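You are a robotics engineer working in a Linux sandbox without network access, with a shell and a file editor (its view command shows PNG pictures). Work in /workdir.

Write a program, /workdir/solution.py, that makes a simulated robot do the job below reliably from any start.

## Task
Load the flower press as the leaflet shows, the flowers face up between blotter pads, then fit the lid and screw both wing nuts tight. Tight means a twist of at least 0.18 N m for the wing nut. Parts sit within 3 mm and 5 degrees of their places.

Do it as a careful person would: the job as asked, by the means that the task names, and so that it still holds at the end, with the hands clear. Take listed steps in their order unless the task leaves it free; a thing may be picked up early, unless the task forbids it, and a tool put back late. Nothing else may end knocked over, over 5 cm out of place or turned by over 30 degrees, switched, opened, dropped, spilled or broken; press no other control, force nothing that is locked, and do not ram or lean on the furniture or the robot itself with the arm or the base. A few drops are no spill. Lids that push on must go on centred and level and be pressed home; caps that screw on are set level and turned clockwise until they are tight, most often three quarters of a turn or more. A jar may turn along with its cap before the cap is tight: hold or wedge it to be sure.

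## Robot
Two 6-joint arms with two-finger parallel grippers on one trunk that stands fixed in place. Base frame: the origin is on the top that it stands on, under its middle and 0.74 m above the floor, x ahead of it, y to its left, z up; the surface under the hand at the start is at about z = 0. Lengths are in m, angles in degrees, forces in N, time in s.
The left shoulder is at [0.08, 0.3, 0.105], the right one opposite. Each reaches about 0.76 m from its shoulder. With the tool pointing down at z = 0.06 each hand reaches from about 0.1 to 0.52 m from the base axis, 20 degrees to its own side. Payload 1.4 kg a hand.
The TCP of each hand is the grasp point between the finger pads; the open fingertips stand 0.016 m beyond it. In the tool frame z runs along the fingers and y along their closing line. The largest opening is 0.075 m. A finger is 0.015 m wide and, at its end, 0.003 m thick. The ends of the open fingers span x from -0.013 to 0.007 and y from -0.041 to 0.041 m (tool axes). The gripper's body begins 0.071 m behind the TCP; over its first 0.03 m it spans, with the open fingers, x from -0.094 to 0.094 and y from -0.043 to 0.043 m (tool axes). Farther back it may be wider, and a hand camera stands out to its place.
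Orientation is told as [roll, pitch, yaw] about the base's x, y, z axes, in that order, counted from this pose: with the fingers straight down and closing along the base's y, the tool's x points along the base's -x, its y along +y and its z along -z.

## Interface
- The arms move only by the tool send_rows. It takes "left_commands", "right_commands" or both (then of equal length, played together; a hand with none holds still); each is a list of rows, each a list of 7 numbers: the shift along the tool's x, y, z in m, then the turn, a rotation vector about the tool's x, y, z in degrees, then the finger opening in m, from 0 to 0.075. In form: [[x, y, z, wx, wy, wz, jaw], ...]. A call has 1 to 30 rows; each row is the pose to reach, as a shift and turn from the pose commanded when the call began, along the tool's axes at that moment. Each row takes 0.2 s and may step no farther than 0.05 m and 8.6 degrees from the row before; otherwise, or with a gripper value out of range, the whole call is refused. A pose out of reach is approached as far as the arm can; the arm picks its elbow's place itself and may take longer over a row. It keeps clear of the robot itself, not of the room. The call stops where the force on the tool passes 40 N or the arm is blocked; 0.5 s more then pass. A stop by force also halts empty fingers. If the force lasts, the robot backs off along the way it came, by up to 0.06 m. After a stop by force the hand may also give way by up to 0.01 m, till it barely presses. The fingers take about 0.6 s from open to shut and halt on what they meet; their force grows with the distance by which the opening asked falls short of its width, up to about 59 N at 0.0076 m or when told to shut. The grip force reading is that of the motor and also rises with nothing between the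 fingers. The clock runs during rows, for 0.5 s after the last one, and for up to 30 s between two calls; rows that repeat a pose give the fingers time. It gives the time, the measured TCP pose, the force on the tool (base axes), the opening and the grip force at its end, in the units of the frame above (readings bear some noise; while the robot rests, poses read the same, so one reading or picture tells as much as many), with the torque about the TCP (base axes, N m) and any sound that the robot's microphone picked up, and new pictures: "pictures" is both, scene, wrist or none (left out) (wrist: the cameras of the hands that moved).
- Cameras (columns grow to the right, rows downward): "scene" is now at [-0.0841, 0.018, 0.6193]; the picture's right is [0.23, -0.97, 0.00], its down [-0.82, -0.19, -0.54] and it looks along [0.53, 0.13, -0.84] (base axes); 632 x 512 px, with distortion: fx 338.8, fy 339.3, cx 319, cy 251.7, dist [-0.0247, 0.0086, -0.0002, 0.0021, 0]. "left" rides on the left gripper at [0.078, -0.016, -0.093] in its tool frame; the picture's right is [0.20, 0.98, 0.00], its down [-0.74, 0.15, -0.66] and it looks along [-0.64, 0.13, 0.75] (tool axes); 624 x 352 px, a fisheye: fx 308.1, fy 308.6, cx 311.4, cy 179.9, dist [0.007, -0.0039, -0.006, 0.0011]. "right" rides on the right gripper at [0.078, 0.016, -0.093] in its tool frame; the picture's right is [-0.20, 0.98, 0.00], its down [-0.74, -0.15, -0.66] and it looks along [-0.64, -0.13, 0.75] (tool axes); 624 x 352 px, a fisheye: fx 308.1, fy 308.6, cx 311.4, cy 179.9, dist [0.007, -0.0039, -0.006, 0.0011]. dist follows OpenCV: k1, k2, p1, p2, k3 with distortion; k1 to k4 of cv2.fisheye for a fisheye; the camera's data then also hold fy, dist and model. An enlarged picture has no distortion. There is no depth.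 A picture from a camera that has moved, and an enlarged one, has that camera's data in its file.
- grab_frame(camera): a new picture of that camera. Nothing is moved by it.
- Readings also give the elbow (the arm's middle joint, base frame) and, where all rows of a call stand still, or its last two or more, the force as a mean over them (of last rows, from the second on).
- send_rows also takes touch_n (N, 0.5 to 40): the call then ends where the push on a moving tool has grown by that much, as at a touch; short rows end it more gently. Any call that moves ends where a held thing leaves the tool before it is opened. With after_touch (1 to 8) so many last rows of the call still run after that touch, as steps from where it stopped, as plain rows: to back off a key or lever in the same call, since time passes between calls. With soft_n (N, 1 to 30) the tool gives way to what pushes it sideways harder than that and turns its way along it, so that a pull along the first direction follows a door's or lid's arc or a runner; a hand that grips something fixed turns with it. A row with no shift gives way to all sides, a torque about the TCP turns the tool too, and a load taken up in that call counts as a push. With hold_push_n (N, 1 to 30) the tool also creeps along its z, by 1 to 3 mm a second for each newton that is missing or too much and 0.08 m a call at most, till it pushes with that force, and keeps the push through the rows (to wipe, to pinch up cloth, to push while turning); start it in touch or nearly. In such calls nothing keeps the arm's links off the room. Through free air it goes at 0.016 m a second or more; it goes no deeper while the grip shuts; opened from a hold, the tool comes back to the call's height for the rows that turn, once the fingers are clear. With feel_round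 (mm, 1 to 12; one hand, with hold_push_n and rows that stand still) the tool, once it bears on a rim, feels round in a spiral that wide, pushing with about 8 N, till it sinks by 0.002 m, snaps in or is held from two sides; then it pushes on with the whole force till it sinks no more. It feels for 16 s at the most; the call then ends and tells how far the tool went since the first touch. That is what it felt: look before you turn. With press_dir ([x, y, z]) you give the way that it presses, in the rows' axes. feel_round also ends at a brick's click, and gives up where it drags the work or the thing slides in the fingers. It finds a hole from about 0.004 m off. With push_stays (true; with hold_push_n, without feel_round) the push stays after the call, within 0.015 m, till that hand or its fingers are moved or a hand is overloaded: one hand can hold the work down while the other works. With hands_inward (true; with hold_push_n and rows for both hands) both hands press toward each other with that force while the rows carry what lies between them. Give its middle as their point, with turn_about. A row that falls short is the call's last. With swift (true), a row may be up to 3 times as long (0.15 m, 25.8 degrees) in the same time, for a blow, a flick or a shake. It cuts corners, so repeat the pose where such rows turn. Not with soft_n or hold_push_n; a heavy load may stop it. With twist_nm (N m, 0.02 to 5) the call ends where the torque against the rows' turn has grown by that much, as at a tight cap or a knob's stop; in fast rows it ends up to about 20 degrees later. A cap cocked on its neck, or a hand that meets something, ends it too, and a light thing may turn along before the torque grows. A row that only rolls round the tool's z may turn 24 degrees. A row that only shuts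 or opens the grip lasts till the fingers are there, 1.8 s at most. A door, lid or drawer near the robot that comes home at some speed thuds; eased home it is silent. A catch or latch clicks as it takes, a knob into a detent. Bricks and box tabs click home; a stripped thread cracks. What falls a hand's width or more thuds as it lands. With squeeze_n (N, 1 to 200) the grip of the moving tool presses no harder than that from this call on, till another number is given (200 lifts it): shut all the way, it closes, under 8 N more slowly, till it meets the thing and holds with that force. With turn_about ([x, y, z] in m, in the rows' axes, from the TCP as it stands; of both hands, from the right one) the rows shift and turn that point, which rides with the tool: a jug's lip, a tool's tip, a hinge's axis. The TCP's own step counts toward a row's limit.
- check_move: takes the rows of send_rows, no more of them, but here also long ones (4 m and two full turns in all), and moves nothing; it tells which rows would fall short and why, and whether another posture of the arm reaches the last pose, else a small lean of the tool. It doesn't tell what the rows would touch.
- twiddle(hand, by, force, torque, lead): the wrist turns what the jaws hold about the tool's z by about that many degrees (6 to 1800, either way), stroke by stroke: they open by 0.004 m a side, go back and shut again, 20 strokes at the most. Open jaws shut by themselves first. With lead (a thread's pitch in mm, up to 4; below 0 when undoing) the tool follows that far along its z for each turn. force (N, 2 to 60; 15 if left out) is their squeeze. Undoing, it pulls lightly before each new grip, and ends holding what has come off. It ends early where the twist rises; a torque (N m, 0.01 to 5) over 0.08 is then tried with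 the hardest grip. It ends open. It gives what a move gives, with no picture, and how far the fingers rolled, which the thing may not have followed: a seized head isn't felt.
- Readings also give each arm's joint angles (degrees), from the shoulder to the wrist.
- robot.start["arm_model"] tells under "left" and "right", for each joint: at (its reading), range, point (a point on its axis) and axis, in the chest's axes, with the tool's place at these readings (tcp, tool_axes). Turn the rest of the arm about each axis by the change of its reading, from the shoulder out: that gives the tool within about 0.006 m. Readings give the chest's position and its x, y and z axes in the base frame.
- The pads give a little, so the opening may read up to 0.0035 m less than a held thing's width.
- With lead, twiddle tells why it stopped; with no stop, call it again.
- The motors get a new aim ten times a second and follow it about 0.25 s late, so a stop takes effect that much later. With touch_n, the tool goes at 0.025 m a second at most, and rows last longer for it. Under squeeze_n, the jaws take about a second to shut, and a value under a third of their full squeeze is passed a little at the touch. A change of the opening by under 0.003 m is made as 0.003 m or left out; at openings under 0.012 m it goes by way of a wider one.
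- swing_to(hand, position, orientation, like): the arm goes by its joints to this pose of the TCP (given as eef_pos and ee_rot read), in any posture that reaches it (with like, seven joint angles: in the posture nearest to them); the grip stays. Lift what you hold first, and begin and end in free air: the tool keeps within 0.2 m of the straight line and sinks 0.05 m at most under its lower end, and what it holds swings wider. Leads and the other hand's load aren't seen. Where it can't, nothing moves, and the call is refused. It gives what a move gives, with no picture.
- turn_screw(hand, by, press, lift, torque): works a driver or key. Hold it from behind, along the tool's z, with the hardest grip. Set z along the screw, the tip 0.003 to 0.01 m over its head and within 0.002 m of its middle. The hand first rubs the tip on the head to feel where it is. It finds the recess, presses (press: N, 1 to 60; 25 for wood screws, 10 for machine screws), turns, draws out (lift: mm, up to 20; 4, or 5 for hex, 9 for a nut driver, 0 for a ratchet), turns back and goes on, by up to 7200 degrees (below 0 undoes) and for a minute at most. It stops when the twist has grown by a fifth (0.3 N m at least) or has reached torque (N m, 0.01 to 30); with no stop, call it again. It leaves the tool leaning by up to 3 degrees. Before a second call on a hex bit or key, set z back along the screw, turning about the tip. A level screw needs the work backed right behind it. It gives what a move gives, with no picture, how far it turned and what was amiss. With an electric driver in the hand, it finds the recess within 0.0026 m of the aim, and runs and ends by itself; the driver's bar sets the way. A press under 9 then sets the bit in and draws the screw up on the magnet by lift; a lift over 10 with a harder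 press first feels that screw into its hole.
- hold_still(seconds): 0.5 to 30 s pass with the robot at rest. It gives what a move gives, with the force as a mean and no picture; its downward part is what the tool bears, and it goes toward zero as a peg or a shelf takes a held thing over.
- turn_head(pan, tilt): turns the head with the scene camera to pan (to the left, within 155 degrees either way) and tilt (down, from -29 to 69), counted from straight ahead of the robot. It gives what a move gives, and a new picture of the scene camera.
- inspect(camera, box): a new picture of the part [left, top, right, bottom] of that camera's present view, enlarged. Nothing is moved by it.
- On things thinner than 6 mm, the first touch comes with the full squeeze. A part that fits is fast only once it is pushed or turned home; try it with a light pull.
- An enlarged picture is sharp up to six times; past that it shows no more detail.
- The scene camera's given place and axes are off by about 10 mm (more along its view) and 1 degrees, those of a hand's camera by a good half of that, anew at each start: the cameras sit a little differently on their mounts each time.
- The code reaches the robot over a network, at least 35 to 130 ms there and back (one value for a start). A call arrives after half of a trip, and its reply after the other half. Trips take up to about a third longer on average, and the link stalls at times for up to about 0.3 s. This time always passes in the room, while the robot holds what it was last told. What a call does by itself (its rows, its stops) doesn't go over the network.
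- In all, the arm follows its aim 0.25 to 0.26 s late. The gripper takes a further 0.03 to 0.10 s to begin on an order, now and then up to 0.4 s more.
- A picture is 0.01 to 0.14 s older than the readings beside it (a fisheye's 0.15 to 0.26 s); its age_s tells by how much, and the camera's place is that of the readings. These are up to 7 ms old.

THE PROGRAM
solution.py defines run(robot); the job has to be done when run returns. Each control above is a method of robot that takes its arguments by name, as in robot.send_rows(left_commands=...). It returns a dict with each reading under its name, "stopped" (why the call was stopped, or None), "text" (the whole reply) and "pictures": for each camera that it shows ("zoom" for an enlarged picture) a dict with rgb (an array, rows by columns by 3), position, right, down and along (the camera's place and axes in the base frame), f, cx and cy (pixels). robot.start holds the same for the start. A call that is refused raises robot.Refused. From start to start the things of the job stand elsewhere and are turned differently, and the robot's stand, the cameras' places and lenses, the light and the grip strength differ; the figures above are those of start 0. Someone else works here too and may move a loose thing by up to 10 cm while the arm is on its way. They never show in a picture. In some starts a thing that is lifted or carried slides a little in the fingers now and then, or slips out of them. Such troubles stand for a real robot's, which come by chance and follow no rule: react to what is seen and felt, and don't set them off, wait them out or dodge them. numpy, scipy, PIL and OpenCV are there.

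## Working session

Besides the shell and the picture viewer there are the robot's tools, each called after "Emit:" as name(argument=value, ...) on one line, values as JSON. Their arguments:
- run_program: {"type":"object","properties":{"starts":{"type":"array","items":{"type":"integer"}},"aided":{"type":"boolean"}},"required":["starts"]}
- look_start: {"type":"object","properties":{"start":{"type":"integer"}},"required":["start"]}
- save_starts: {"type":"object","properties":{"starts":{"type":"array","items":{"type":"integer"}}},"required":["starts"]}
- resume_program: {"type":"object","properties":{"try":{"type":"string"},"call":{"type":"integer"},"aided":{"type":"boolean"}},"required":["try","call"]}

Start 0 reads:
time: 0.0
left_eef_pos: [0.3982, 0.292, 0.1161]
left_ee_rot: [-1.1, 0.2, 0.4]
left_contact_force: [-0.3, 0.2, -0.2]
left_wrist_torque: [0.01, -0.02, 0.01]
left_width: 0.0749
left_grasp_force: 0.0
left_joint angles: [0.7, 24.9, 0.0, 76.2, 79.1, 88.9, 1.1]
left_elbow: [0.191, 0.298, 0.3448]
right_eef_pos: [0.4009, -0.2923, 0.1229]
right_ee_rot: [1.2, 0.1, -0.4]
right_contact_force: [-0.1, -0.1, 0.3]
right_wrist_torque: [0.01, -0.02, 0.01]
right_width: 0.0749
right_grasp_force: 0.0
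right_joint angles: [0.6, 25.5, 0.0, 73.7, 80.8, 88.8, 1.0]
right_elbow: [0.194, -0.2989, 0.3431]
chest position: [0.0, -0.0001, 0.1049]
chest axes: [[1.0, 0.0, 0.0], [0.0, 1.0, 0.0], [0.0, 0.0, 1.0]]
head pan, tilt: [13.4, 57.1]
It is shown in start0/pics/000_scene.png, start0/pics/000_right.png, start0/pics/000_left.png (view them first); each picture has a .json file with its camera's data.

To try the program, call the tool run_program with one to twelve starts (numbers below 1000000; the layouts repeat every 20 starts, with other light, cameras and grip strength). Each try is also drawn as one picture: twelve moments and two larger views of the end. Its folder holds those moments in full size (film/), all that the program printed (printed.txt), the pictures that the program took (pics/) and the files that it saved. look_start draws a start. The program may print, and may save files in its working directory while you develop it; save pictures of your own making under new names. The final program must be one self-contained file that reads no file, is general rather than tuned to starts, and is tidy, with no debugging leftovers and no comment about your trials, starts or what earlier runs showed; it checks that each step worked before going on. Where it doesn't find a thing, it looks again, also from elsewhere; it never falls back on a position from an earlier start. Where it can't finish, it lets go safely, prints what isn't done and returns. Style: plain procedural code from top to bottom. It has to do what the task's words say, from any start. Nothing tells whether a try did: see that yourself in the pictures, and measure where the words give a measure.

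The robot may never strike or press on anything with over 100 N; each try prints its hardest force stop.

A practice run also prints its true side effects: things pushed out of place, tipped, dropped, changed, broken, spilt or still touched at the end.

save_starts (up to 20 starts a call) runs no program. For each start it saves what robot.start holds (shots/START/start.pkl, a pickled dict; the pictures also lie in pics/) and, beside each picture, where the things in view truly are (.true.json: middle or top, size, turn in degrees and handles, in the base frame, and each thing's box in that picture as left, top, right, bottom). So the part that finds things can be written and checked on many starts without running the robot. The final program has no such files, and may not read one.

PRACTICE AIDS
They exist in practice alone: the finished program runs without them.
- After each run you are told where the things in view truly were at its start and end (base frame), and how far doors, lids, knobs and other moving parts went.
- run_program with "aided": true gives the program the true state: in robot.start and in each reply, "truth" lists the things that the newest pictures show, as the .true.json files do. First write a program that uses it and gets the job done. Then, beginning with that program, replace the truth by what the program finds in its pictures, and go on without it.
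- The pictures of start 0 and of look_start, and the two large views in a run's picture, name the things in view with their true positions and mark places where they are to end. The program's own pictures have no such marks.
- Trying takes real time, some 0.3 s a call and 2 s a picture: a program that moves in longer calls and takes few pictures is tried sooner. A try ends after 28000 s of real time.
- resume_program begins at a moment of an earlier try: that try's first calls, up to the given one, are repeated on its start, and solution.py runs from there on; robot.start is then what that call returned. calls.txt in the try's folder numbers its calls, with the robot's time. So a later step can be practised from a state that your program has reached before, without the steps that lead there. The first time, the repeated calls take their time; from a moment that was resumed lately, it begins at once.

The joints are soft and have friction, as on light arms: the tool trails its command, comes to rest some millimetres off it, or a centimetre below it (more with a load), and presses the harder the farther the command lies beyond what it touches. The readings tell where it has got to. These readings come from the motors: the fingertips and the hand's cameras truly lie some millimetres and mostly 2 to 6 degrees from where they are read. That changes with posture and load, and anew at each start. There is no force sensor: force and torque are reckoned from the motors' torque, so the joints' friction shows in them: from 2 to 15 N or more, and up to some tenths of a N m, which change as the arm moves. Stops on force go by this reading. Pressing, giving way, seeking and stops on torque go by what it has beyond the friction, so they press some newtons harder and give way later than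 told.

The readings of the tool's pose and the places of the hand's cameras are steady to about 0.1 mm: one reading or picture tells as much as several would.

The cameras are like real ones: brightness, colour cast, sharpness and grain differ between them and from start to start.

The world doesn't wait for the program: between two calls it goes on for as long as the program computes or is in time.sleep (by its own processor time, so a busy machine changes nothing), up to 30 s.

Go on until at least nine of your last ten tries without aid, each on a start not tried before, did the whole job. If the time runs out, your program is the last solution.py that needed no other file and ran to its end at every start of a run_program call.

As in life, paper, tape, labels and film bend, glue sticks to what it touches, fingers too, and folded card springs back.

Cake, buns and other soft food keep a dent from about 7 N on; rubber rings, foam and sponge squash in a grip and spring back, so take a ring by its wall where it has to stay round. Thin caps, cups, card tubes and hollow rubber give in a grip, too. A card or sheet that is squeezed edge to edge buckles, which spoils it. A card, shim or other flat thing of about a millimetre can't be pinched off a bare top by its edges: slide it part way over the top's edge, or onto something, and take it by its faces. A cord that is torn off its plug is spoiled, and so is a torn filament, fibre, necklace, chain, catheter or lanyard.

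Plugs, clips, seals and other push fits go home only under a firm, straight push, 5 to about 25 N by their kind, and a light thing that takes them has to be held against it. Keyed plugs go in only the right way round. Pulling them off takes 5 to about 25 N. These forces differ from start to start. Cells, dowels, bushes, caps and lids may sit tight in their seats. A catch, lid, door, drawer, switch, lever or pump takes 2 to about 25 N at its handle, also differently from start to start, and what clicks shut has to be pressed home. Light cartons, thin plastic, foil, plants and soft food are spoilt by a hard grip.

```bash
cd /workdir && ls -laR . | head -50 && cat start0/pics/*.json && nproc && free -g && python3 -c "import cv2, scipy, numpy; print(cv2.__version__, scipy.__version__, numpy.__version__)"
```

```text
.:
total 16
drwxr-xr-x  4 agent agent 4096 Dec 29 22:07 .
drwxr-xr-x 22 root  root  4096 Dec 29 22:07 ..
drwxr-xr-x  2 agent agent 4096 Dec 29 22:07 pics
drwxr-xr-x  3 agent agent 4096 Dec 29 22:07 start0

./pics:
total 8
drwxr-xr-x 2 agent agent 4096 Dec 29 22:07 .
drwxr-xr-x 4 agent agent 4096 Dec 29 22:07 ..

./start0:
total 12
drwxr-xr-x 3 agent agent 4096 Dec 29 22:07 .
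drwxr-xr-x 4 agent agent 4096 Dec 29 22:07 ..
drwxr-xr-x 2 agent agent 4096 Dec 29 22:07 pics

./start0/pics:
total 1028
drwxr-xr-x 2 agent agent   4096 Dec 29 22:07 .
drwxr-xr-x 3 agent agent   4096 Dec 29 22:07 ..
-rw-r--r-- 1 agent agent    273 Jan  1  1970 000_left.json
-rw-r--r-- 1 agent agent 303590 Jan  1  1970 000_left.png
-rw-r--r-- 1 agent agent    272 Jan  1  1970 000_right.json
-rw-r--r-- 1 agent agent 257309 Jan  1  1970 000_right.png
-rw-r--r-- 1 agent agent    273 Jan  1  1970 000_scene.json
-rw-r--r-- 1 agent agent 464097 Jan  1  1970 000_scene.png
{"position": [0.3214, 0.2765, 0.2117], "right": [-0.2113, 0.9773, -0.0173], "down": [0.7396, 0.1715, 0.6509], "along": [0.639, 0.1247, -0.7591], "f": 308.1, "cx": 311.4, "cy": 179.9, "fy": 308.6, "dist": [0.007, -0.0039, -0.006, 0.0011], "model": "fisheye", "age_s": 0.192}{"position": [0.3227, -0.2781, 0.2164], "right": [0.2081, 0.9779, 0.02], "down": [0.7389, -0.1705, 0.6519], "along": [0.6408, -0.1209, -0.758], "f": 308.1, "cx": 311.4, "cy": 179.9, "fy": 308.6, "dist": [0.007, -0.0039, -0.006, 0.0011], "model": "fisheye", "age_s": 0.249}{"position": [-0.0841, 0.018, 0.6193], "right": [0.231, -0.973, 0.0], "down": [-0.817, -0.1939, -0.543], "along": [0.5284, 0.1254, -0.8397], "f": 338.8, "cx": 319.0, "cy": 251.7, "fy": 339.3, "dist": [-0.0247, 0.0086, -0.0002, 0.0021, 0], "model": "radial", "age_s": 0.035}2
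               total        used        free      shared  buff/cache   available
Mem:               3           0           3           0           0           3
Swap:              0           0           0
4.12.0 1.16.1 2.3.5
```

View /workdir/start0/pics/000_scene.png

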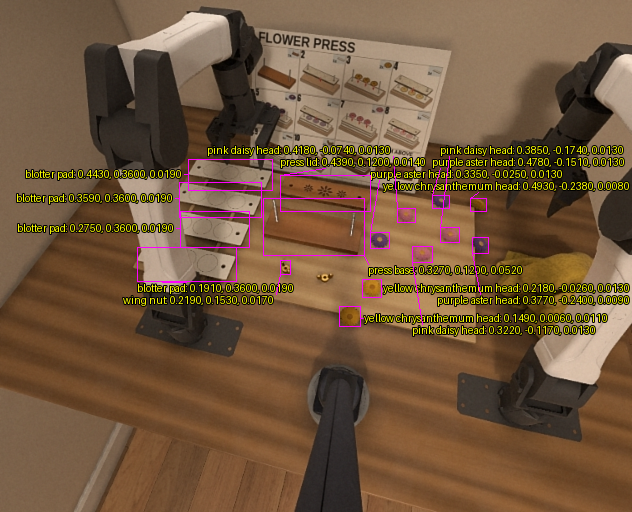

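View /workdir/start0/pics/000_left.png

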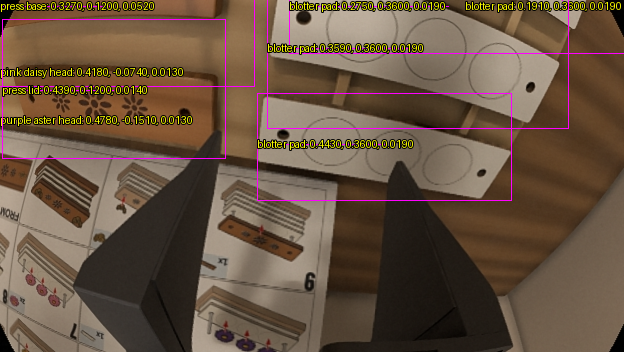

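View /workdir/start0/pics/000_right.png

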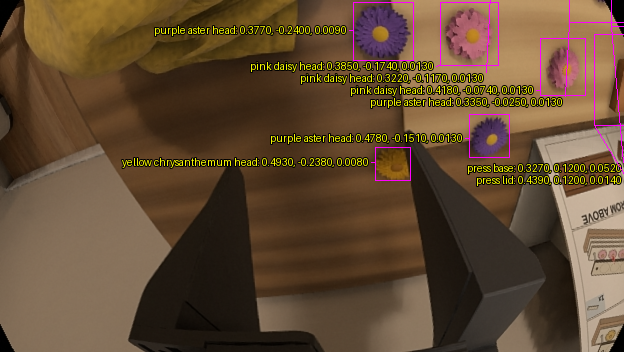

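Emit:
save_starts(starts=[0,1,2,3,4,5,6,7,8,9,10,11,12,13,14,15,16,17,18,19])

```text
shots/0: start.pkl, pics/000_scene.true.json, pics/000_right.true.json, pics/000_left.true.json
shots/1: start.pkl, pics/000_scene.true.json, pics/000_right.true.json, pics/000_left.true.json
shots/2: start.pkl, pics/000_scene.true.json, pics/000_right.true.json, pics/000_left.true.json
shots/3: start.pkl, pics/000_scene.true.json, pics/000_right.true.json, pics/000_left.true.json
shots/4: start.pkl, pics/000_scene.true.json, pics/000_right.true.json, pics/000_left.true.json
shots/5: start.pkl, pics/000_scene.true.json, pics/000_right.true.json, pics/000_left.true.json
shots/6: start.pkl, pics/000_scene.true.json, pics/000_right.true.json, pics/000_left.true.json
shots/7: start.pkl, pics/000_scene.true.json, pics/000_right.true.json, pics/000_left.true.json
shots/8: start.pkl, pics/000_scene.true.json, pics/000_right.true.json, pics/000_left.true.json
shots/9: start.pkl, pics/000_scene.true.json, pics/000_right.true.json, pics/000_left.true.json
shots/10: start.pkl, pics/000_scene.true.json, pics/000_right.true.json, pics/000_left.true.json
shots/11: start.pkl, pics/000_scene.true.json, pics/000_right.true.json, pics/000_left.true.json
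shots/12: start.pkl, pics/000_scene.true.json, pics/000_right.true.json, pics/000_left.true.json
shots/13: start.pkl, pics/000_scene.true.json, pics/000_right.true.json, pics/000_left.true.json
shots/14: start.pkl, pics/000_scene.true.json, pics/000_right.true.json, pics/000_left.true.json
shots/15: start.pkl, pics/000_scene.true.json, pics/000_right.true.json, pics/000_left.true.json
shots/16: start.pkl, pics/000_scene.true.json, pics/000_right.true.json, pics/000_left.true.json
shots/17: start.pkl, pics/000_scene.true.json, pics/000_right.true.json, pics/000_left.true.json
shots/18: start.pkl, pics/000_scene.true.json, pics/000_right.true.json, pics/000_left.true.json
shots/19: start.pkl, pics/000_scene.true.json, pics/000_right.true.json, pics/000_left.true.json
```

```bash
cd /workdir && ls shots/0 shots/0/pics && cat shots/0/pics/000_scene.true.json && python3 -c "
import pickle
d=pickle.load(open('shots/0/start.pkl','rb'))
for k,v in d.items():
    if k!='pictures': print(k, ':', v)
    else:
        for c,p in v.items(): print(c,{a:(b if a!='rgb' else b.shape) for a,b in p.items()})
"
```

```text
shots/0:
pics
start.pkl

shots/0/pics:
000_left.json
000_left.png
000_left.true.json
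000_right.json
000_right.png
000_right.true.json
000_scene.json
000_scene.png
000_scene.true.json
{"time_s": 0.0, "things": [{"name": "press base", "centre": [0.327, 0.12, 0.052], "size": [0.21, 0.08, 0.088], "yaw": -90.0, "tilt": 0, "foot_top_z": [0.008, 0.096], "box": [263, 198, 364, 255]}, {"name": "blotter pad", "centre": [0.191, 0.36, 0.019], "size": [0.2, 0.056, 0.006], "yaw": -90.0, "tilt": 0, "foot_top_z": [0.016, 0.022], "box": [137, 247, 236, 281]}, {"name": "yellow chrysanthemum head", "centre": [0.218, -0.026, 0.013], "size": [0.038, 0.038, 0.009], "yaw": 138.0, "tilt": 0, "foot_top_z": [0.008, 0.017], "box": [362, 279, 381, 297]}, {"name": "yellow chrysanthemum head", "centre": [0.493, -0.238, 0.008], "size": [0.038, 0.038, 0.009], "yaw": -89.0, "tilt": 17, "foot_top_z": [-0.004, 0.02], "box": [470, 198, 486, 211]}, {"name": "yellow chrysanthemum head", "centre": [0.149, 0.006, 0.011], "size": [0.038, 0.038, 0.009], "yaw": -134.0, "tilt": 28, "foot_top_z": [-0.005, 0.028], "box": [339, 306, 360, 326]}, {"name": "blotter pad", "centre": [0.275, 0.36, 0.019], "size": [0.2, 0.056, 0.006], "yaw": -90.0, "tilt": 0, "foot_top_z": [0.016, 0.022], "box": [180, 211, 249, 247]}, {"name": "purple aster head", "centre": [0.377, -0.24, 0.009], "size": [0.038, 0.038, 0.009], "yaw": 158.0, "tilt": 20, "foot_top_z": [-0.004, 0.022], "box": [472, 237, 488, 253]}, {"name": "purple aster head", "centre": [0.335, -0.025, 0.013], "size": [0.038, 0.038, 0.009], "yaw": -74.0, "tilt": 0, "foot_top_z": [0.008, 0.017], "box": [370, 232, 389, 248]}, {"name": "purple aster head", "centre": [0.478, -0.151, 0.013], "size": [0.038, 0.038, 0.009], "yaw": -167.0, "tilt": 0, "foot_top_z": [0.008, 0.017], "box": [432, 195, 449, 208]}, {"name": "blotter pad", "centre": [0.359, 0.36, 0.019], "size":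 [0.2, 0.056, 0.006], "yaw": -90.0, "tilt": 0, "foot_top_z": [0.016, 0.022], "box": [179, 182, 261, 217]}, {"name": "pink daisy head", "centre": [0.385, -0.174, 0.013], "size": [0.038, 0.038, 0.009], "yaw": -83.0, "tilt": 0, "foot_top_z": [0.008, 0.017], "box": [440, 227, 459, 242]}, {"name": "pink daisy head", "centre": [0.322, -0.117, 0.013], "size": [0.038, 0.038, 0.009], "yaw": 149.0, "tilt": 0, "foot_top_z": [0.008, 0.017], "box": [412, 246, 432, 262]}, {"name": "pink daisy head", "centre": [0.418, -0.074, 0.013], "size": [0.038, 0.038, 0.009], "yaw": 89.0, "tilt": 0, "foot_top_z": [0.008, 0.017], "box": [397, 208, 415, 222]}, {"name": "blotter pad", "centre": [0.443, 0.36, 0.019], "size": [0.2, 0.056, 0.006], "yaw": -90.0, "tilt": 0, "foot_top_z": [0.016, 0.022], "box": [188, 159, 272, 190]}, {"name": "press lid", "centre": [0.439, 0.12, 0.014], "size": [0.21, 0.058, 0.012], "yaw": -90.0, "tilt": 0, "foot_top_z": [0.008, 0.02], "box": [280, 175, 370, 211]}, {"name": "wing nut", "centre": [0.219, 0.153, 0.017], "size": [0.034, 0.015, 0.018], "yaw": -133.0, "tilt": 0, "foot_top_z": [0.008, 0.026], "box": [280, 260, 290, 274]}]}stopped : None
text : time: 0.0
left_eef_pos: [0.3982, 0.292, 0.1161]
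left_ee_rot: [-1.1, 0.2, 0.4]
left_contact_force: [-0.3, 0.2, -0.2]
left_wrist_torque: [0.01, -0.02, 0.01]
left_width: 0.0749
left_grasp_force: 0.0
left_joint angles: [0.7, 24.9, 0.0, 76.2, 79.1, 88.9, 1.1]
left_elbow: [0.191, 0.298, 0.3448]
right_eef_pos: [0.4009, -0.2923, 0.1229]
right_ee_rot: [1.2, 0.1, -0.4]
right_contact_force: [-0.1, -0.1, 0.3]
right_wrist_torque: [0.01, -0.02, 0.01]
right_width: 0.0749
right_grasp_force: 0.0
right_joint angles: [0.6, 25.5, 0.0, 73.7, 80.8, 88.8, 1.0]
right_elbow: [0.194, -0.2989, 0.3431]
chest position: [0.0, -0.0001, 0.1049]
chest axes: [[1.0, 0.0, 0.0], [0.0, 1.0, 0.0], [0.0, 0.0, 1.0]]
head pan, tilt: [13.4, 57.1]
time : 0.0
left_eef_pos : [0.3982, 0.292, 0.1161]
left_ee_rot : [-1.1, 0.2, 0.4]
left_contact_force : [-0.3, 0.2, -0.2]
left_wrist_torque : [0.01, -0.02, 0.01]
left_width : 0.0749
left_grasp_force : 0.0
left_joint angles : [0.7, 24.9, 0.0, 76.2, 79.1, 88.9, 1.1]
left_elbow : [0.191, 0.298, 0.3448]
right_eef_pos : [0.4009, -0.2923, 0.1229]
right_ee_rot : [1.2, 0.1, -0.4]
right_contact_force : [-0.1, -0.1, 0.3]
right_wrist_torque : [0.01, -0.02, 0.01]
right_width : 0.0749
right_grasp_force : 0.0
right_joint angles : [0.6, 25.5, 0.0, 73.7, 80.8, 88.8, 1.0]
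right_elbow : [0.194, -0.2989, 0.3431]
chest position : [0.0, -0.0001, 0.1049]
chest axes : [[1.0, 0.0, 0.0], [0.0, 1.0, 0.0], [0.0, 0.0, 1.0]]
head pan, tilt : [13.4, 57.1]
scene {'position': array([-0.0841,  0.018 ,  0.6193]), 'right': array([ 0.231, -0.973,  0.   ]), 'down': array([-0.817 , -0.1939, -0.543 ]), 'along': array([ 0.5284,  0.1254, -0.8397]), 'f': 338.8, 'cx': 319.0, 'cy': 251.7, 'fy': 339.3, 'dist': array([-0.0247,  0.0086, -0.0002,  0.0021,  0.    ]), 'model': 'radial', 'age_s': 0.035, 'rgb': (512, 632, 3)}
right {'position': array([ 0.3227, -0.2781,  0.2164]), 'right': array([0.2081, 0.9779, 0.02  ]), 'down': array([ 0.7389, -0.1705,  0.6519]), 'along': array([ 0.6408, -0.1209, -0.758 ]), 'f': 308.1, 'cx': 311.4, 'cy': 179.9, 'fy': 308.6, 'dist': array([ 0.007 , -0.0039, -0.006 ,  0.0011]), 'model': 'fisheye', 'age_s': 0.249, 'rgb': (352, 624, 3)}
left {'position': array([0.3214, 0.2765, 0.2117]), 'right': array([-0.2113,  0.9773, -0.0173]), 'down': array([0.7396, 0.1715, 0.6509]), 'along': array([ 0.639 ,  0.1247, -0.7591]), 'f': 308.1, 'cx': 311.4, 'cy': 179.9, 'fy': 308.6, 'dist': array([ 0.007 , -0.0039, -0.006 ,  0.0011]), 'model': 'fisheye', 'age_s': 0.192, 'rgb': (352, 624, 3)}
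arm_model : {'left': {'at': [0.72, 24.87, 0.0, 76.23, 79.06, 88.93, 1.12], 'range': [[-148.0, 173.0], [-88.0, 118.0], [0.0, 0.0], [2.0, 175.0], [-88.0, 88.0], [2.0, 178.0], [-118.0, 118.0]], 'point': [[0.06, 0.3, -0.0409], [0.08, 0.2997, 0.0], [0.08, 0.2997, 0.0], [0.191, 0.2983, 0.2395], [0.443, 0.2952, 0.2513], [0.4823, 0.2947, 0.1771], [0.4427, 0.2945, 0.142]], 'axis': [[0.0, 0.0, -1.0], [0.0126, 0.9999, 0.0], [0.0, 0.0, 0.0], [0.0126, 0.9999, 0.0], [0.0126, 0.9999, 0.0], [0.9999, -0.0126, -0.0027], [0.003, 0.0186, 0.9998]], 'slides': [False, False, False, False, False, False, False], 'tcp': [0.3983, 0.2918, 0.0111], 'tool_axes': [[-1.0, -0.0069, 0.0031], [-0.007, 0.9998, -0.0186], [-0.003, -0.0186, -0.9998]]}, 'right': {'at': [0.61, 25.52, 0.0, 73.72, 80.79, 88.83, 1.01], 'range': [[-148.0, 173.0], [-88.0, 118.0], [0.0, 0.0], [2.0, 175.0], [-88.0, 88.0], [2.0, 178.0], [-118.0, 118.0]], 'point': [[0.06, -0.3, -0.0409], [0.08, -0.2998, 0.0], [0.08, -0.2998, 0.0], [0.1937, -0.2986, 0.2383], [0.4452, -0.2959, 0.2581], [0.4846, -0.2955, 0.1841], [0.4451, -0.2952, 0.1488]], 'axis': [[0.0, 0.0, 1.0], [-0.0106, 0.9999, 0.0], [0.0, 0.0, 0.0], [-0.0106, 0.9999, 0.0], [-0.0106, 0.9999, 0.0], [-0.9999, -0.0106, 0.0007], [-0.0009, 0.0204, -0.9998]], 'slides': [False, False, False, False, False, False, False], 'tcp': [0.401, -0.2922, 0.0179], 'tool_axes': [[-1.0, 0.007, 0.001], [0.0071, 0.9998, 0.0204], [-0.0009, 0.0204, -0.9998]]}}
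```

```bash
cd /workdir && mkdir -p tmp && python3 -c "
import cv2, numpy as np
for k in range(0,20,6):
    ims=[cv2.imread(f'shots/{i}/pics/000_scene.png') for i in range(k,min(k+6,20))]
    while len(ims)<6: ims.append(ims[0]*0)
    cv2.imwrite(f'tmp/m{k}.png',np.vstack([np.hstack(ims[:3]),np.hstack(ims[3:])]))
"
```

```text
(no output)
```

View /workdir/tmp/m0.png

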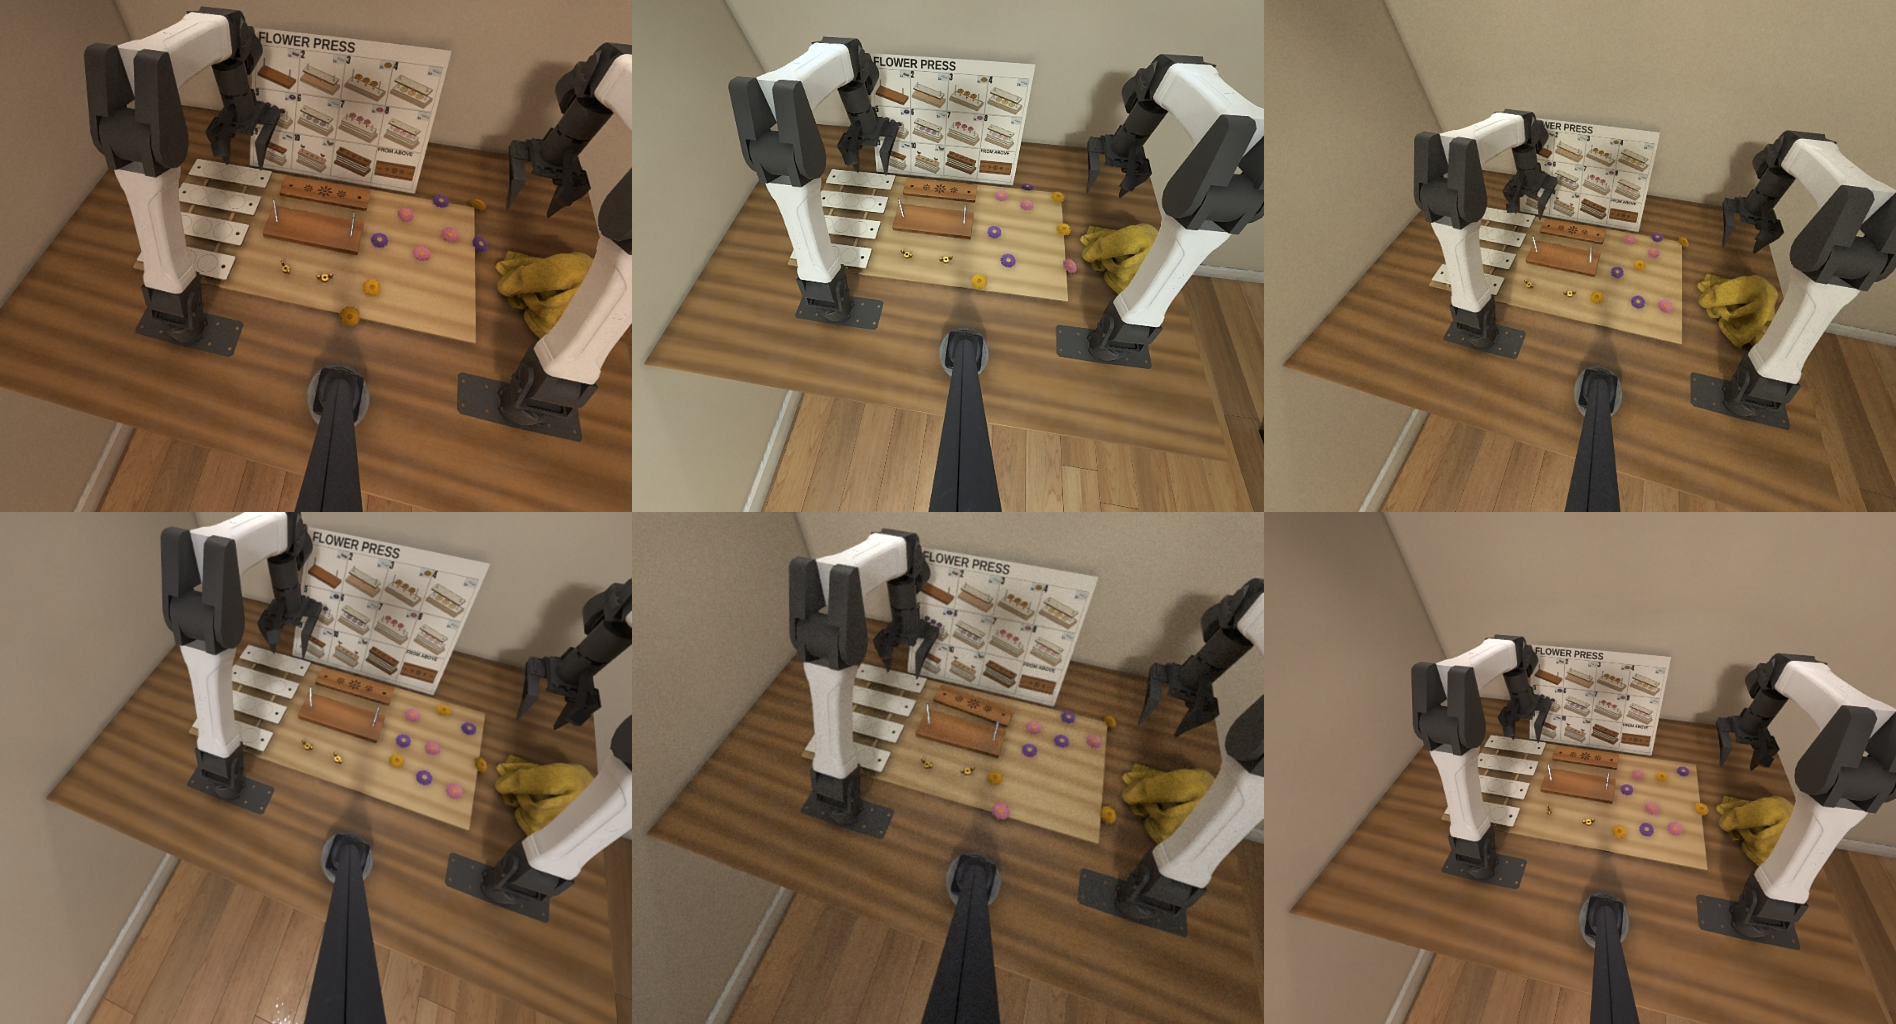

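```bash
cd /workdir && python3 -c "
import json,pickle
for i in range(20):
    th={}
    for c in ['scene','left','right']:
        for t in json.load(open(f'shots/{i}/pics/000_{c}.true.json'))['things']:
            th[(t['name'],tuple(t['centre']))]=t
    d=pickle.load(open(f'shots/{i}/start.pkl','rb'))
    p=d['pictures']['scene']
    print('---',i,d['head pan, tilt'],p['position'],p['f'],p['rgb'].shape,d['pictures']['left']['f'],d['pictures']['left']['rgb'].shape, d['chest position'], d['left_eef_pos'])
    for nm in ['press base','press lid','blotter','wing','yellow','purple','pink']:
        print('  ',nm,[(*k[1],t['yaw'],t['tilt']) for k,t in sorted(th.items()) if k[0].startswith(nm)])
    print('  other',[k for k in th if not any(k[0].startswith(n) for n in ['press base','press lid','blotter','wing','yellow','purple','pink'])])
" | sed 's/, /,/g'
```

```text
--- 0 [13.4,57.1] [-0.0841  0.018   0.6193] 338.8 (512,632,3) 308.1 (352,624,3) [0.0,-0.0001,0.1049] [0.3982,0.292,0.1161]
   press base [(0.327,0.12,0.052,-90.0,0)]
   press lid [(0.439,0.12,0.014,-90.0,0)]
   blotter [(0.191,0.36,0.019,-90.0,0),(0.275,0.36,0.019,-90.0,0),(0.359,0.36,0.019,-90.0,0),(0.443,0.36,0.019,-90.0,0)]
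   wing [(0.219,0.153,0.017,-133.0,0)]
   yellow [(0.149,0.006,0.011,-134.0,28),(0.218,-0.026,0.013,138.0,0),(0.493,-0.238,0.008,-89.0,17)]
   purple [(0.335,-0.025,0.013,-74.0,0),(0.377,-0.24,0.009,158.0,20),(0.478,-0.151,0.013,-167.0,0)]
   pink [(0.322,-0.117,0.013,149.0,0),(0.385,-0.174,0.013,-83.0,0),(0.418,-0.074,0.013,89.0,0)]
  other []
--- 1 [8.3,61.1] [-0.088   0.0104  0.6141] 273.4 (512,632,3) 308.1 (352,624,3) [-0.0002,-0.0001,0.1049] [0.3998,0.2912,0.1154]
   press base [(0.327,0.12,0.052,-90.0,0)]
   press lid [(0.439,0.12,0.014,-90.0,0)]
   blotter [(0.191,0.36,0.019,-90.0,0),(0.275,0.36,0.019,-90.0,0),(0.359,0.36,0.019,-90.0,0),(0.443,0.36,0.019,-90.0,0)]
   wing [(0.217,0.17,0.017,-110.0,0)]
   yellow [(0.171,-0.018,0.013,105.0,0),(0.351,-0.228,0.013,-131.0,0),(0.461,-0.218,0.013,-117.0,0)]
   purple [(0.237,-0.085,0.013,79.0,0),(0.317,-0.045,0.013,8.0,0),(0.489,-0.131,0.01,128.0,23)]
   pink [(0.245,-0.239,0.009,-63.0,21),(0.42,-0.13,0.013,-77.0,0),(0.444,-0.057,0.013,-151.0,0)]
  other []
--- 2 [13.7,52.1] [-0.0782  0.02    0.6264] 248.7 (512,632,3) 308.1 (352,624,3) [0.0,-0.0001,0.105] [0.3972,0.2926,0.1121]
   press base [(0.327,0.17,0.052,-90.0,0)]
   press lid [(0.439,0.17,0.014,-90.0,0)]
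   blotter [(0.191,0.41,0.019,-90.0,0),(0.275,0.41,0.019,-90.0,0),(0.359,0.41,0.019,-90.0,0),(0.443,0.41,0.019,-90.0,0)]
   wing [(0.217,0.238,0.017,-114.0,0)]
   yellow [(0.225,0.047,0.013,-100.0,0),(0.356,-0.056,0.013,83.0,0),(0.48,-0.184,0.011,-98.0,26)]
   purple [(0.237,-0.063,0.013,-39.0,0),(0.317,0.005,0.013,8.0,0),(0.478,-0.1,0.013,-78.0,0)]
   pink [(0.242,-0.135,0.013,102.0,0),(0.411,-0.093,0.013,-173.0,0),(0.448,-0.013,0.013,7.0,0)]
  other []
--- 3 [20.5,63.7] [-0.0953  0.0242  0.6108] 282.3 (512,632,3) 308.1 (352,624,3) [-0.0001,0.0001,0.1049] [0.3991,0.2919,0.1162]
   press base [(0.327,0.12,0.052,-90.0,0)]
   press lid [(0.439,0.12,0.014,-90.0,0)]
   blotter [(0.191,0.36,0.019,-90.0,0),(0.275,0.36,0.019,-90.0,0),(0.359,0.36,0.019,-90.0,0),(0.443,0.36,0.019,-90.0,0)]
   wing [(0.217,0.17,0.017,-110.0,0)]
   yellow [(0.257,-0.043,0.013,159.0,0),(0.319,-0.234,0.011,140.0,27),(0.447,-0.123,0.013,46.0,0)]
   purple [(0.237,-0.113,0.013,-39.0,0),(0.317,-0.045,0.013,8.0,0),(0.412,-0.193,0.013,55.0,0)]
   pink [(0.229,-0.184,0.013,-146.0,0),(0.322,-0.117,0.013,149.0,0),(0.402,-0.049,0.013,-164.0,0)]
  other []
--- 4 [17.0,59.8] [-0.0887  0.0218  0.6158] 303.4 (512,632,3) 308.1 (352,624,3) [-0.0,0.0,0.1051] [0.3996,0.2924,0.1079]
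   press base [(0.327,0.12,0.052,-90.0,0)]
   press lid [(0.424,0.115,0.014,83.0,0)]
   blotter [(0.191,0.36,0.019,-90.0,0),(0.275,0.36,0.019,-90.0,0),(0.359,0.36,0.019,-90.0,0),(0.443,0.36,0.019,-90.0,0)]
   wing [(0.217,0.17,0.017,-110.0,0)]
   yellow [(0.222,-0.244,0.008,94.0,17),(0.233,0.011,0.013,111.0,0),(0.483,-0.236,0.01,53.0,25)]
   purple [(0.331,-0.051,0.013,22.0,0),(0.382,-0.122,0.013,-84.0,0),(0.462,-0.129,0.013,-89.0,0)]
   pink [(0.159,-0.02,0.013,-77.0,0),(0.402,-0.049,0.013,-164.0,0),(0.406,-0.199,0.013,93.0,0)]
  other []
--- 5 [11.5,51.4] [-0.0766  0.0169  0.6275] 251.7 (512,632,3) 308.1 (352,624,3) [0.0,-0.0001,0.1051] [0.3988,0.2922,0.1142]
   press base [(0.327,0.12,0.052,-90.0,0)]
   press lid [(0.439,0.12,0.014,-90.0,0)]
   blotter [(0.191,0.36,0.019,-90.0,0),(0.275,0.36,0.019,-90.0,0),(0.359,0.36,0.019,-90.0,0),(0.443,0.36,0.019,-90.0,0)]
   wing [(0.231,0.183,0.017,-154.0,0)]
   yellow [(0.207,-0.013,0.013,153.0,0),(0.315,-0.228,0.013,42.0,0),(0.407,-0.121,0.013,-86.0,0)]
   purple [(0.226,-0.082,0.013,-26.0,0),(0.341,-0.021,0.013,-173.0,0),(0.441,-0.186,0.013,156.0,0)]
   pink [(0.243,-0.155,0.013,-173.0,0),(0.293,-0.095,0.013,102.0,0),(0.402,-0.049,0.013,-164.0,0)]
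  other []
--- 6 [19.4,59.1] [-0.0889  0.0251  0.6166] 332.3 (512,632,3) 308.1 (352,624,3) [-0.0,-0.0001,0.105] [0.3983,0.2925,0.1159]
   press base [(0.372,0.141,0.052,110.0,0)]
   press lid [(0.489,0.17,0.014,-90.0,0)]
   blotter [(0.241,0.41,0.019,-90.0,0),(0.325,0.41,0.019,-90.0,0),(0.409,0.41,0.019,-90.0,0),(0.493,0.41,0.019,-90.0,0)]
   wing [(0.267,0.22,0.017,-110.0,0)]
   yellow [(0.295,-0.127,0.013,176.0,0),(0.396,-0.136,0.013,-145.0,0),(0.498,-0.06,0.013,-3.0,0)]
   purple [(0.278,-0.056,0.013,-88.0,0),(0.382,-0.035,0.013,-108.0,0),(0.492,-0.186,0.01,24.0,23)]
   pink [(0.221,0.024,0.013,-87.0,0),(0.27,-0.187,0.01,85.0,22),(0.44,-0.04,0.013,-101.0,0)]
  other []
--- 7 [7.5,52.1] [-0.0764  0.011   0.6264] 247.3 (512,632,3) 308.1 (352,624,3) [0.0,0.0,0.105] [0.3995,0.2923,0.1151]
   press base [(0.335,0.102,0.052,-91.0,0)]
   press lid [(0.439,0.12,0.014,-90.0,0)]
   blotter [(0.191,0.36,0.019,-90.0,0),(0.275,0.36,0.019,-90.0,0),(0.359,0.36,0.019,-90.0,0),(0.443,0.36,0.019,-90.0,0)]
   wing [(0.204,0.154,0.017,84.0,0)]
   yellow [(0.163,0.003,0.013,13.0,0),(0.293,-0.242,0.009,-174.0,18),(0.457,-0.132,0.013,89.0,0)]
   purple [(0.317,-0.045,0.013,8.0,0),(0.358,-0.241,0.009,91.0,19),(0.473,-0.189,0.013,156.0,0)]
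   pink [(0.255,-0.053,0.013,-22.0,0),(0.289,-0.118,0.013,-136.0,0),(0.448,-0.058,0.013,-28.0,0)]
  other []
--- 8 [11.7,51.3] [-0.0766  0.0172  0.6275] 254.4 (512,632,3) 308.1 (352,624,3) [-0.0,-0.0,0.1049] [0.4006,0.292,0.116]
   press base [(0.327,0.12,0.052,-90.0,0)]
   press lid [(0.439,0.12,0.014,-90.0,0)]
   blotter [(0.191,0.36,0.019,-90.0,0),(0.275,0.36,0.019,-90.0,0),(0.359,0.36,0.019,-90.0,0),(0.443,0.36,0.019,-90.0,0)]
   wing [(0.217,0.17,0.017,-110.0,0)]
   yellow [(0.257,-0.024,0.013,-18.0,0),(0.407,-0.121,0.013,-86.0,0),(0.491,-0.204,0.009,-90.0,21)]
   purple [(0.317,-0.045,0.013,8.0,0),(0.403,-0.241,0.009,8.0,19),(0.478,-0.141,0.013,-85.0,0)]
   pink [(0.322,-0.117,0.013,149.0,0),(0.375,-0.183,0.013,-76.0,0),(0.402,-0.049,0.013,-164.0,0)]
  other []
--- 9 [12.7,63.4] [-0.0924  0.0153  0.6111] 260.6 (512,632,3) 308.1 (352,624,3) [0.0,-0.0001,0.105] [0.4009,0.2916,0.1176]
   press base [(0.327,0.12,0.052,-90.0,0)]
   press lid [(0.439,0.12,0.014,-90.0,0)]
   blotter [(0.191,0.36,0.019,-90.0,0),(0.275,0.36,0.019,-90.0,0),(0.359,0.36,0.019,-90.0,0),(0.443,0.36,0.019,-90.0,0)]
   wing [(0.217,0.17,0.017,-110.0,0)]
   yellow [(0.174,-0.027,0.013,129.0,0),(0.322,-0.236,0.01,-54.0,23),(0.49,-0.181,0.01,-122.0,22)]
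   purple [(0.237,-0.113,0.013,-39.0,0),(0.337,-0.042,0.013,154.0,0),(0.392,-0.239,0.009,-180.0,21)]
   pink [(0.212,-0.183,0.013,-173.0,0),(0.353,-0.111,0.013,-175.0,0),(0.45,-0.054,0.013,172.0,0)]
  other []
--- 10 [20.6,57.8] [-0.0878  0.0272  0.6183] 293.9 (512,632,3) 308.1 (352,624,3) [-0.0001,-0.0,0.1052] [0.3985,0.2925,0.1154]
   press base [(0.327,0.12,0.052,-90.0,0)]
   press lid [(0.439,0.12,0.014,-90.0,0)]
   blotter [(0.191,0.36,0.019,-90.0,0),(0.275,0.36,0.019,-90.0,0),(0.359,0.36,0.019,-90.0,0),(0.443,0.36,0.019,-90.0,0)]
   wing [(0.217,0.17,0.017,-110.0,0)]
   yellow [(0.184,0.008,0.013,10.0,0),(0.319,-0.218,0.013,-19.0,0),(0.322,-0.122,0.013,-89.0,0)]
   purple [(0.209,-0.126,0.013,-105.0,0),(0.351,-0.026,0.013,96.0,0),(0.487,-0.215,0.011,-129.0,26)]
   pink [(0.216,-0.052,0.013,103.0,0),(0.418,-0.178,0.013,129.0,0),(0.434,-0.076,0.013,-77.0,0)]
  other []
--- 11 [16.4,59.7] [-0.0866  0.0216  0.6129] 325.0 (512,632,3) 308.1 (352,624,3) [0.0001,-0.0001,0.1048] [0.4005,0.2919,0.116]
   press base [(0.327,0.12,0.052,-90.0,0)]
   press lid [(0.439,0.12,0.014,-90.0,0)]
   blotter [(0.191,0.36,0.019,-90.0,0),(0.275,0.36,0.019,-90.0,0),(0.359,0.36,0.019,-90.0,0),(0.443,0.36,0.019,-90.0,0)]
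   wing [(0.217,0.17,0.017,-110.0,0)]
   yellow [(0.226,0.0,0.013,104.0,0),(0.275,-0.232,0.012,-160.0,30),(0.341,-0.212,0.013,9.0,0)]
   purple [(0.229,-0.062,0.013,-142.0,0),(0.322,-0.073,0.013,-90.0,0),(0.447,-0.182,0.013,65.0,0)]
   pink [(0.141,0.011,0.009,28.0,19),(0.212,-0.205,0.013,-15.0,0),(0.454,-0.023,0.013,115.0,0)]
  other []
--- 12 [17.2,62.8] [-0.0929  0.0208  0.6119] 249.7 (512,632,3) 308.1 (352,624,3) [0.0001,0.0,0.1051] [0.399,0.2907,0.1168]
   press base [(0.327,0.12,0.052,-90.0,0)]
   press lid [(0.439,0.12,0.014,-90.0,0)]
   blotter [(0.191,0.36,0.019,-90.0,0),(0.275,0.36,0.019,-90.0,0),(0.359,0.36,0.019,-90.0,0),(0.443,0.36,0.019,-90.0,0)]
   wing [(0.217,0.17,0.017,-110.0,0)]
   yellow [(0.136,-0.001,0.008,104.0,15),(0.246,-0.176,0.013,6.0,0),(0.261,-0.044,0.013,20.0,0)]
   purple [(0.227,-0.237,0.01,100.0,23),(0.323,-0.026,0.013,-176.0,0),(0.393,-0.211,0.013,-81.0,0)]
   pink [(0.213,-0.115,0.013,-40.0,0),(0.439,-0.115,0.013,133.0,0),(0.444,-0.034,0.013,-130.0,0)]
  other []
--- 13 [14.3,63.0] [-0.0922  0.0173  0.6117] 296.2 (512,632,3) 308.1 (352,624,3) [-0.0002,0.0001,0.1049] [0.399,0.2919,0.1164]
   press base [(0.327,0.12,0.052,-90.0,0)]
   press lid [(0.439,0.12,0.014,-90.0,0)]
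   blotter [(0.191,0.36,0.019,-90.0,0),(0.275,0.36,0.019,-90.0,0),(0.359,0.36,0.019,-90.0,0),(0.443,0.36,0.019,-90.0,0)]
   wing [(0.217,0.17,0.017,-110.0,0)]
   yellow [(0.213,-0.008,0.013,-34.0,0),(0.274,-0.211,0.013,12.0,0),(0.35,-0.204,0.013,-107.0,0)]
   purple [(0.237,-0.113,0.013,-39.0,0),(0.317,-0.045,0.013,8.0,0),(0.489,-0.123,0.01,-172.0,22)]
   pink [(0.21,-0.234,0.011,-92.0,26),(0.339,-0.132,0.013,-120.0,0),(0.404,-0.028,0.013,-74.0,0)]
  other []
--- 14 [16.5,55.4] [-0.083   0.0228  0.6218] 332.0 (512,632,3) 308.1 (352,624,3) [0.0,0.0001,0.1052] [0.3995,0.2926,0.1156]
   press base [(0.327,0.12,0.052,-90.0,0)]
   press lid [(0.439,0.12,0.014,-90.0,0)]
   blotter [(0.191,0.36,0.019,-90.0,0),(0.275,0.36,0.019,-90.0,0),(0.359,0.36,0.019,-90.0,0),(0.443,0.36,0.019,-90.0,0)]
   wing [(0.217,0.17,0.017,-110.0,0)]
   yellow [(0.232,-0.041,0.013,-180.0,0),(0.344,-0.216,0.013,115.0,0),(0.473,-0.147,0.013,6.0,0)]
   purple [(0.217,-0.092,0.013,-1.0,0),(0.309,-0.026,0.013,169.0,0),(0.47,-0.229,0.013,130.0,0)]
   pink [(0.216,-0.174,0.013,96.0,0),(0.394,-0.139,0.013,25.0,0),(0.43,-0.043,0.013,22.0,0)]
  other []
--- 15 [12.4,56.9] [-0.0834  0.0168  0.6196] 336.2 (512,632,3) 308.1 (352,624,3) [-0.0,-0.0001,0.1049] [0.4002,0.2922,0.1151]
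   press base [(0.327,0.12,0.052,-90.0,0)]
   press lid [(0.439,0.12,0.014,-90.0,0)]
   blotter [(0.191,0.36,0.019,-90.0,0),(0.275,0.36,0.019,-90.0,0),(0.359,0.36,0.019,-90.0,0),(0.443,0.36,0.019,-90.0,0)]
   wing [(0.202,0.179,0.017,-12.0,0)]
   yellow [(0.171,-0.012,0.013,-117.0,0),(0.372,-0.198,0.013,-67.0,0),(0.407,-0.121,0.013,-86.0,0)]
   purple [(0.237,-0.113,0.013,-39.0,0),(0.318,-0.098,0.013,44.0,0),(0.464,-0.235,0.011,26.0,24)]
   pink [(0.207,-0.184,0.013,26.0,0),(0.402,-0.049,0.013,-164.0,0),(0.492,-0.157,0.009,26.0,20)]
  other []
--- 16 [18.2,53.3] [-0.0813  0.0259  0.6247] 300.3 (512,632,3) 308.1 (352,624,3) [0.0001,-0.0002,0.1049] [0.4003,0.2927,0.1153]
   press base [(0.377,0.22,0.052,-90.0,0)]
   press lid [(0.489,0.22,0.014,-90.0,0)]
   blotter [(0.241,0.46,0.019,-90.0,0),(0.325,0.46,0.019,-90.0,0),(0.409,0.46,0.019,-90.0,0),(0.493,0.46,0.019,-90.0,0)]
   wing [(0.284,0.288,0.017,118.0,0)]
   yellow [(0.293,0.005,0.013,41.0,0),(0.354,-0.1,0.013,-13.0,0),(0.524,-0.121,0.013,0.0,0)]
   purple [(0.367,0.055,0.013,8.0,0),(0.434,-0.081,0.013,-87.0,0),(0.52,-0.058,0.013,119.0,0)]
   pink [(0.262,-0.14,0.009,143.0,20),(0.28,-0.06,0.013,-157.0,0),(0.459,0.04,0.013,-114.0,0)]
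  other []
--- 17 [13.1,61.9] [-0.0903  0.0162  0.6131] 338.8 (512,632,3) 308.1 (352,624,3) [-0.0,-0.0,0.1051] [0.3988,0.2928,0.115]
   press base [(0.327,0.12,0.052,-90.0,0)]
   press lid [(0.426,0.118,0.014,-91.0,0)]
   blotter [(0.191,0.36,0.019,-90.0,0),(0.275,0.36,0.019,-90.0,0),(0.359,0.36,0.019,-90.0,0),(0.443,0.36,0.019,-90.0,0)]
   wing [(0.217,0.17,0.017,-110.0,0)]
   yellow [(0.232,-0.041,0.013,-180.0,0),(0.327,-0.189,0.013,-133.0,0),(0.464,-0.129,0.013,-159.0,0)]
   purple [(0.174,-0.016,0.013,99.0,0),(0.339,-0.044,0.013,-123.0,0),(0.463,-0.224,0.013,21.0,0)]
   pink [(0.205,-0.156,0.013,123.0,0),(0.322,-0.117,0.013,149.0,0),(0.452,-0.032,0.013,-67.0,0)]
  other []
--- 18 [10.8,54.7] [-0.0803  0.0152  0.6228] 266.6 (512,632,3) 308.1 (352,624,3) [-0.0,-0.0001,0.105] [0.3989,0.2922,0.1153]
   press base [(0.377,0.12,0.052,-90.0,0)]
   press lid [(0.489,0.12,0.014,-90.0,0)]
   blotter [(0.241,0.36,0.019,-90.0,0),(0.325,0.36,0.019,-90.0,0),(0.409,0.36,0.019,-90.0,0),(0.493,0.36,0.019,-90.0,0)]
   wing [(0.267,0.17,0.017,-110.0,0)]
   yellow [(0.404,-0.111,0.013,1.0,0),(0.457,-0.121,0.013,-86.0,0),(0.53,-0.13,0.013,-9.0,0)]
   purple [(0.322,-0.121,0.013,-10.0,0),(0.367,-0.045,0.013,8.0,0),(0.456,-0.208,0.013,-159.0,0)]
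   pink [(0.222,-0.004,0.013,138.0,0),(0.383,-0.234,0.011,10.0,27),(0.492,-0.068,0.013,180.0,0)]
  other []
--- 19 [18.4,60.3] [-0.09    0.0232  0.6152] 250.7 (512,632,3) 308.1 (352,624,3) [-0.0002,0.0,0.1051] [0.3992,0.2921,0.1155]
   press base [(0.327,0.12,0.052,-90.0,0)]
   press lid [(0.439,0.12,0.014,-90.0,0)]
   blotter [(0.191,0.36,0.019,-90.0,0),(0.275,0.36,0.019,-90.0,0),(0.359,0.36,0.019,-90.0,0),(0.443,0.36,0.019,-90.0,0)]
   wing [(0.217,0.17,0.017,-110.0,0)]
   yellow [(0.183,-0.016,0.013,121.0,0),(0.227,-0.244,0.008,-173.0,16),(0.402,-0.179,0.013,6.0,0)]
   purple [(0.332,-0.182,0.013,137.0,0),(0.343,-0.071,0.013,84.0,0),(0.486,-0.166,0.011,-132.0,27)]
   pink [(0.226,-0.143,0.013,162.0,0),(0.248,-0.021,0.013,-3.0,0),(0.42,-0.027,0.013,62.0,0)]
  other []
```

```bash
cd /workdir && cat > solution.py <<'EOF'
import numpy as np, cv2
def save(name, p):
    cv2.imwrite(name+'.png', cv2.cvtColor(np.asarray(p['rgb']), cv2.COLOR_RGB2BGR))
def run(robot):
    r = robot.send_rows(left_commands=[[0.01*i, 0.02*i, -0.012*i, 0,0,0,0.075] for i in range(1,11)])
    print(r['text'])
    print(r.keys())
    r = robot.grab_frame(camera='scene')
    print(r['text'])
    for k,box in enumerate([[230,20,460,200],[240,40,350,130],[330,50,450,140],[240,100,340,190],[320,120,440,200],[255,165,380,265],[260,245,350,295],[170,150,280,290]]):
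        r = robot.inspect(camera='scene', box=box)
        p = r['pictures']['zoom']
        print(r['text'], {a:(b if a!='rgb' else b.shape) for a,b in p.items()})
EOF
```

```text
(no output)
```

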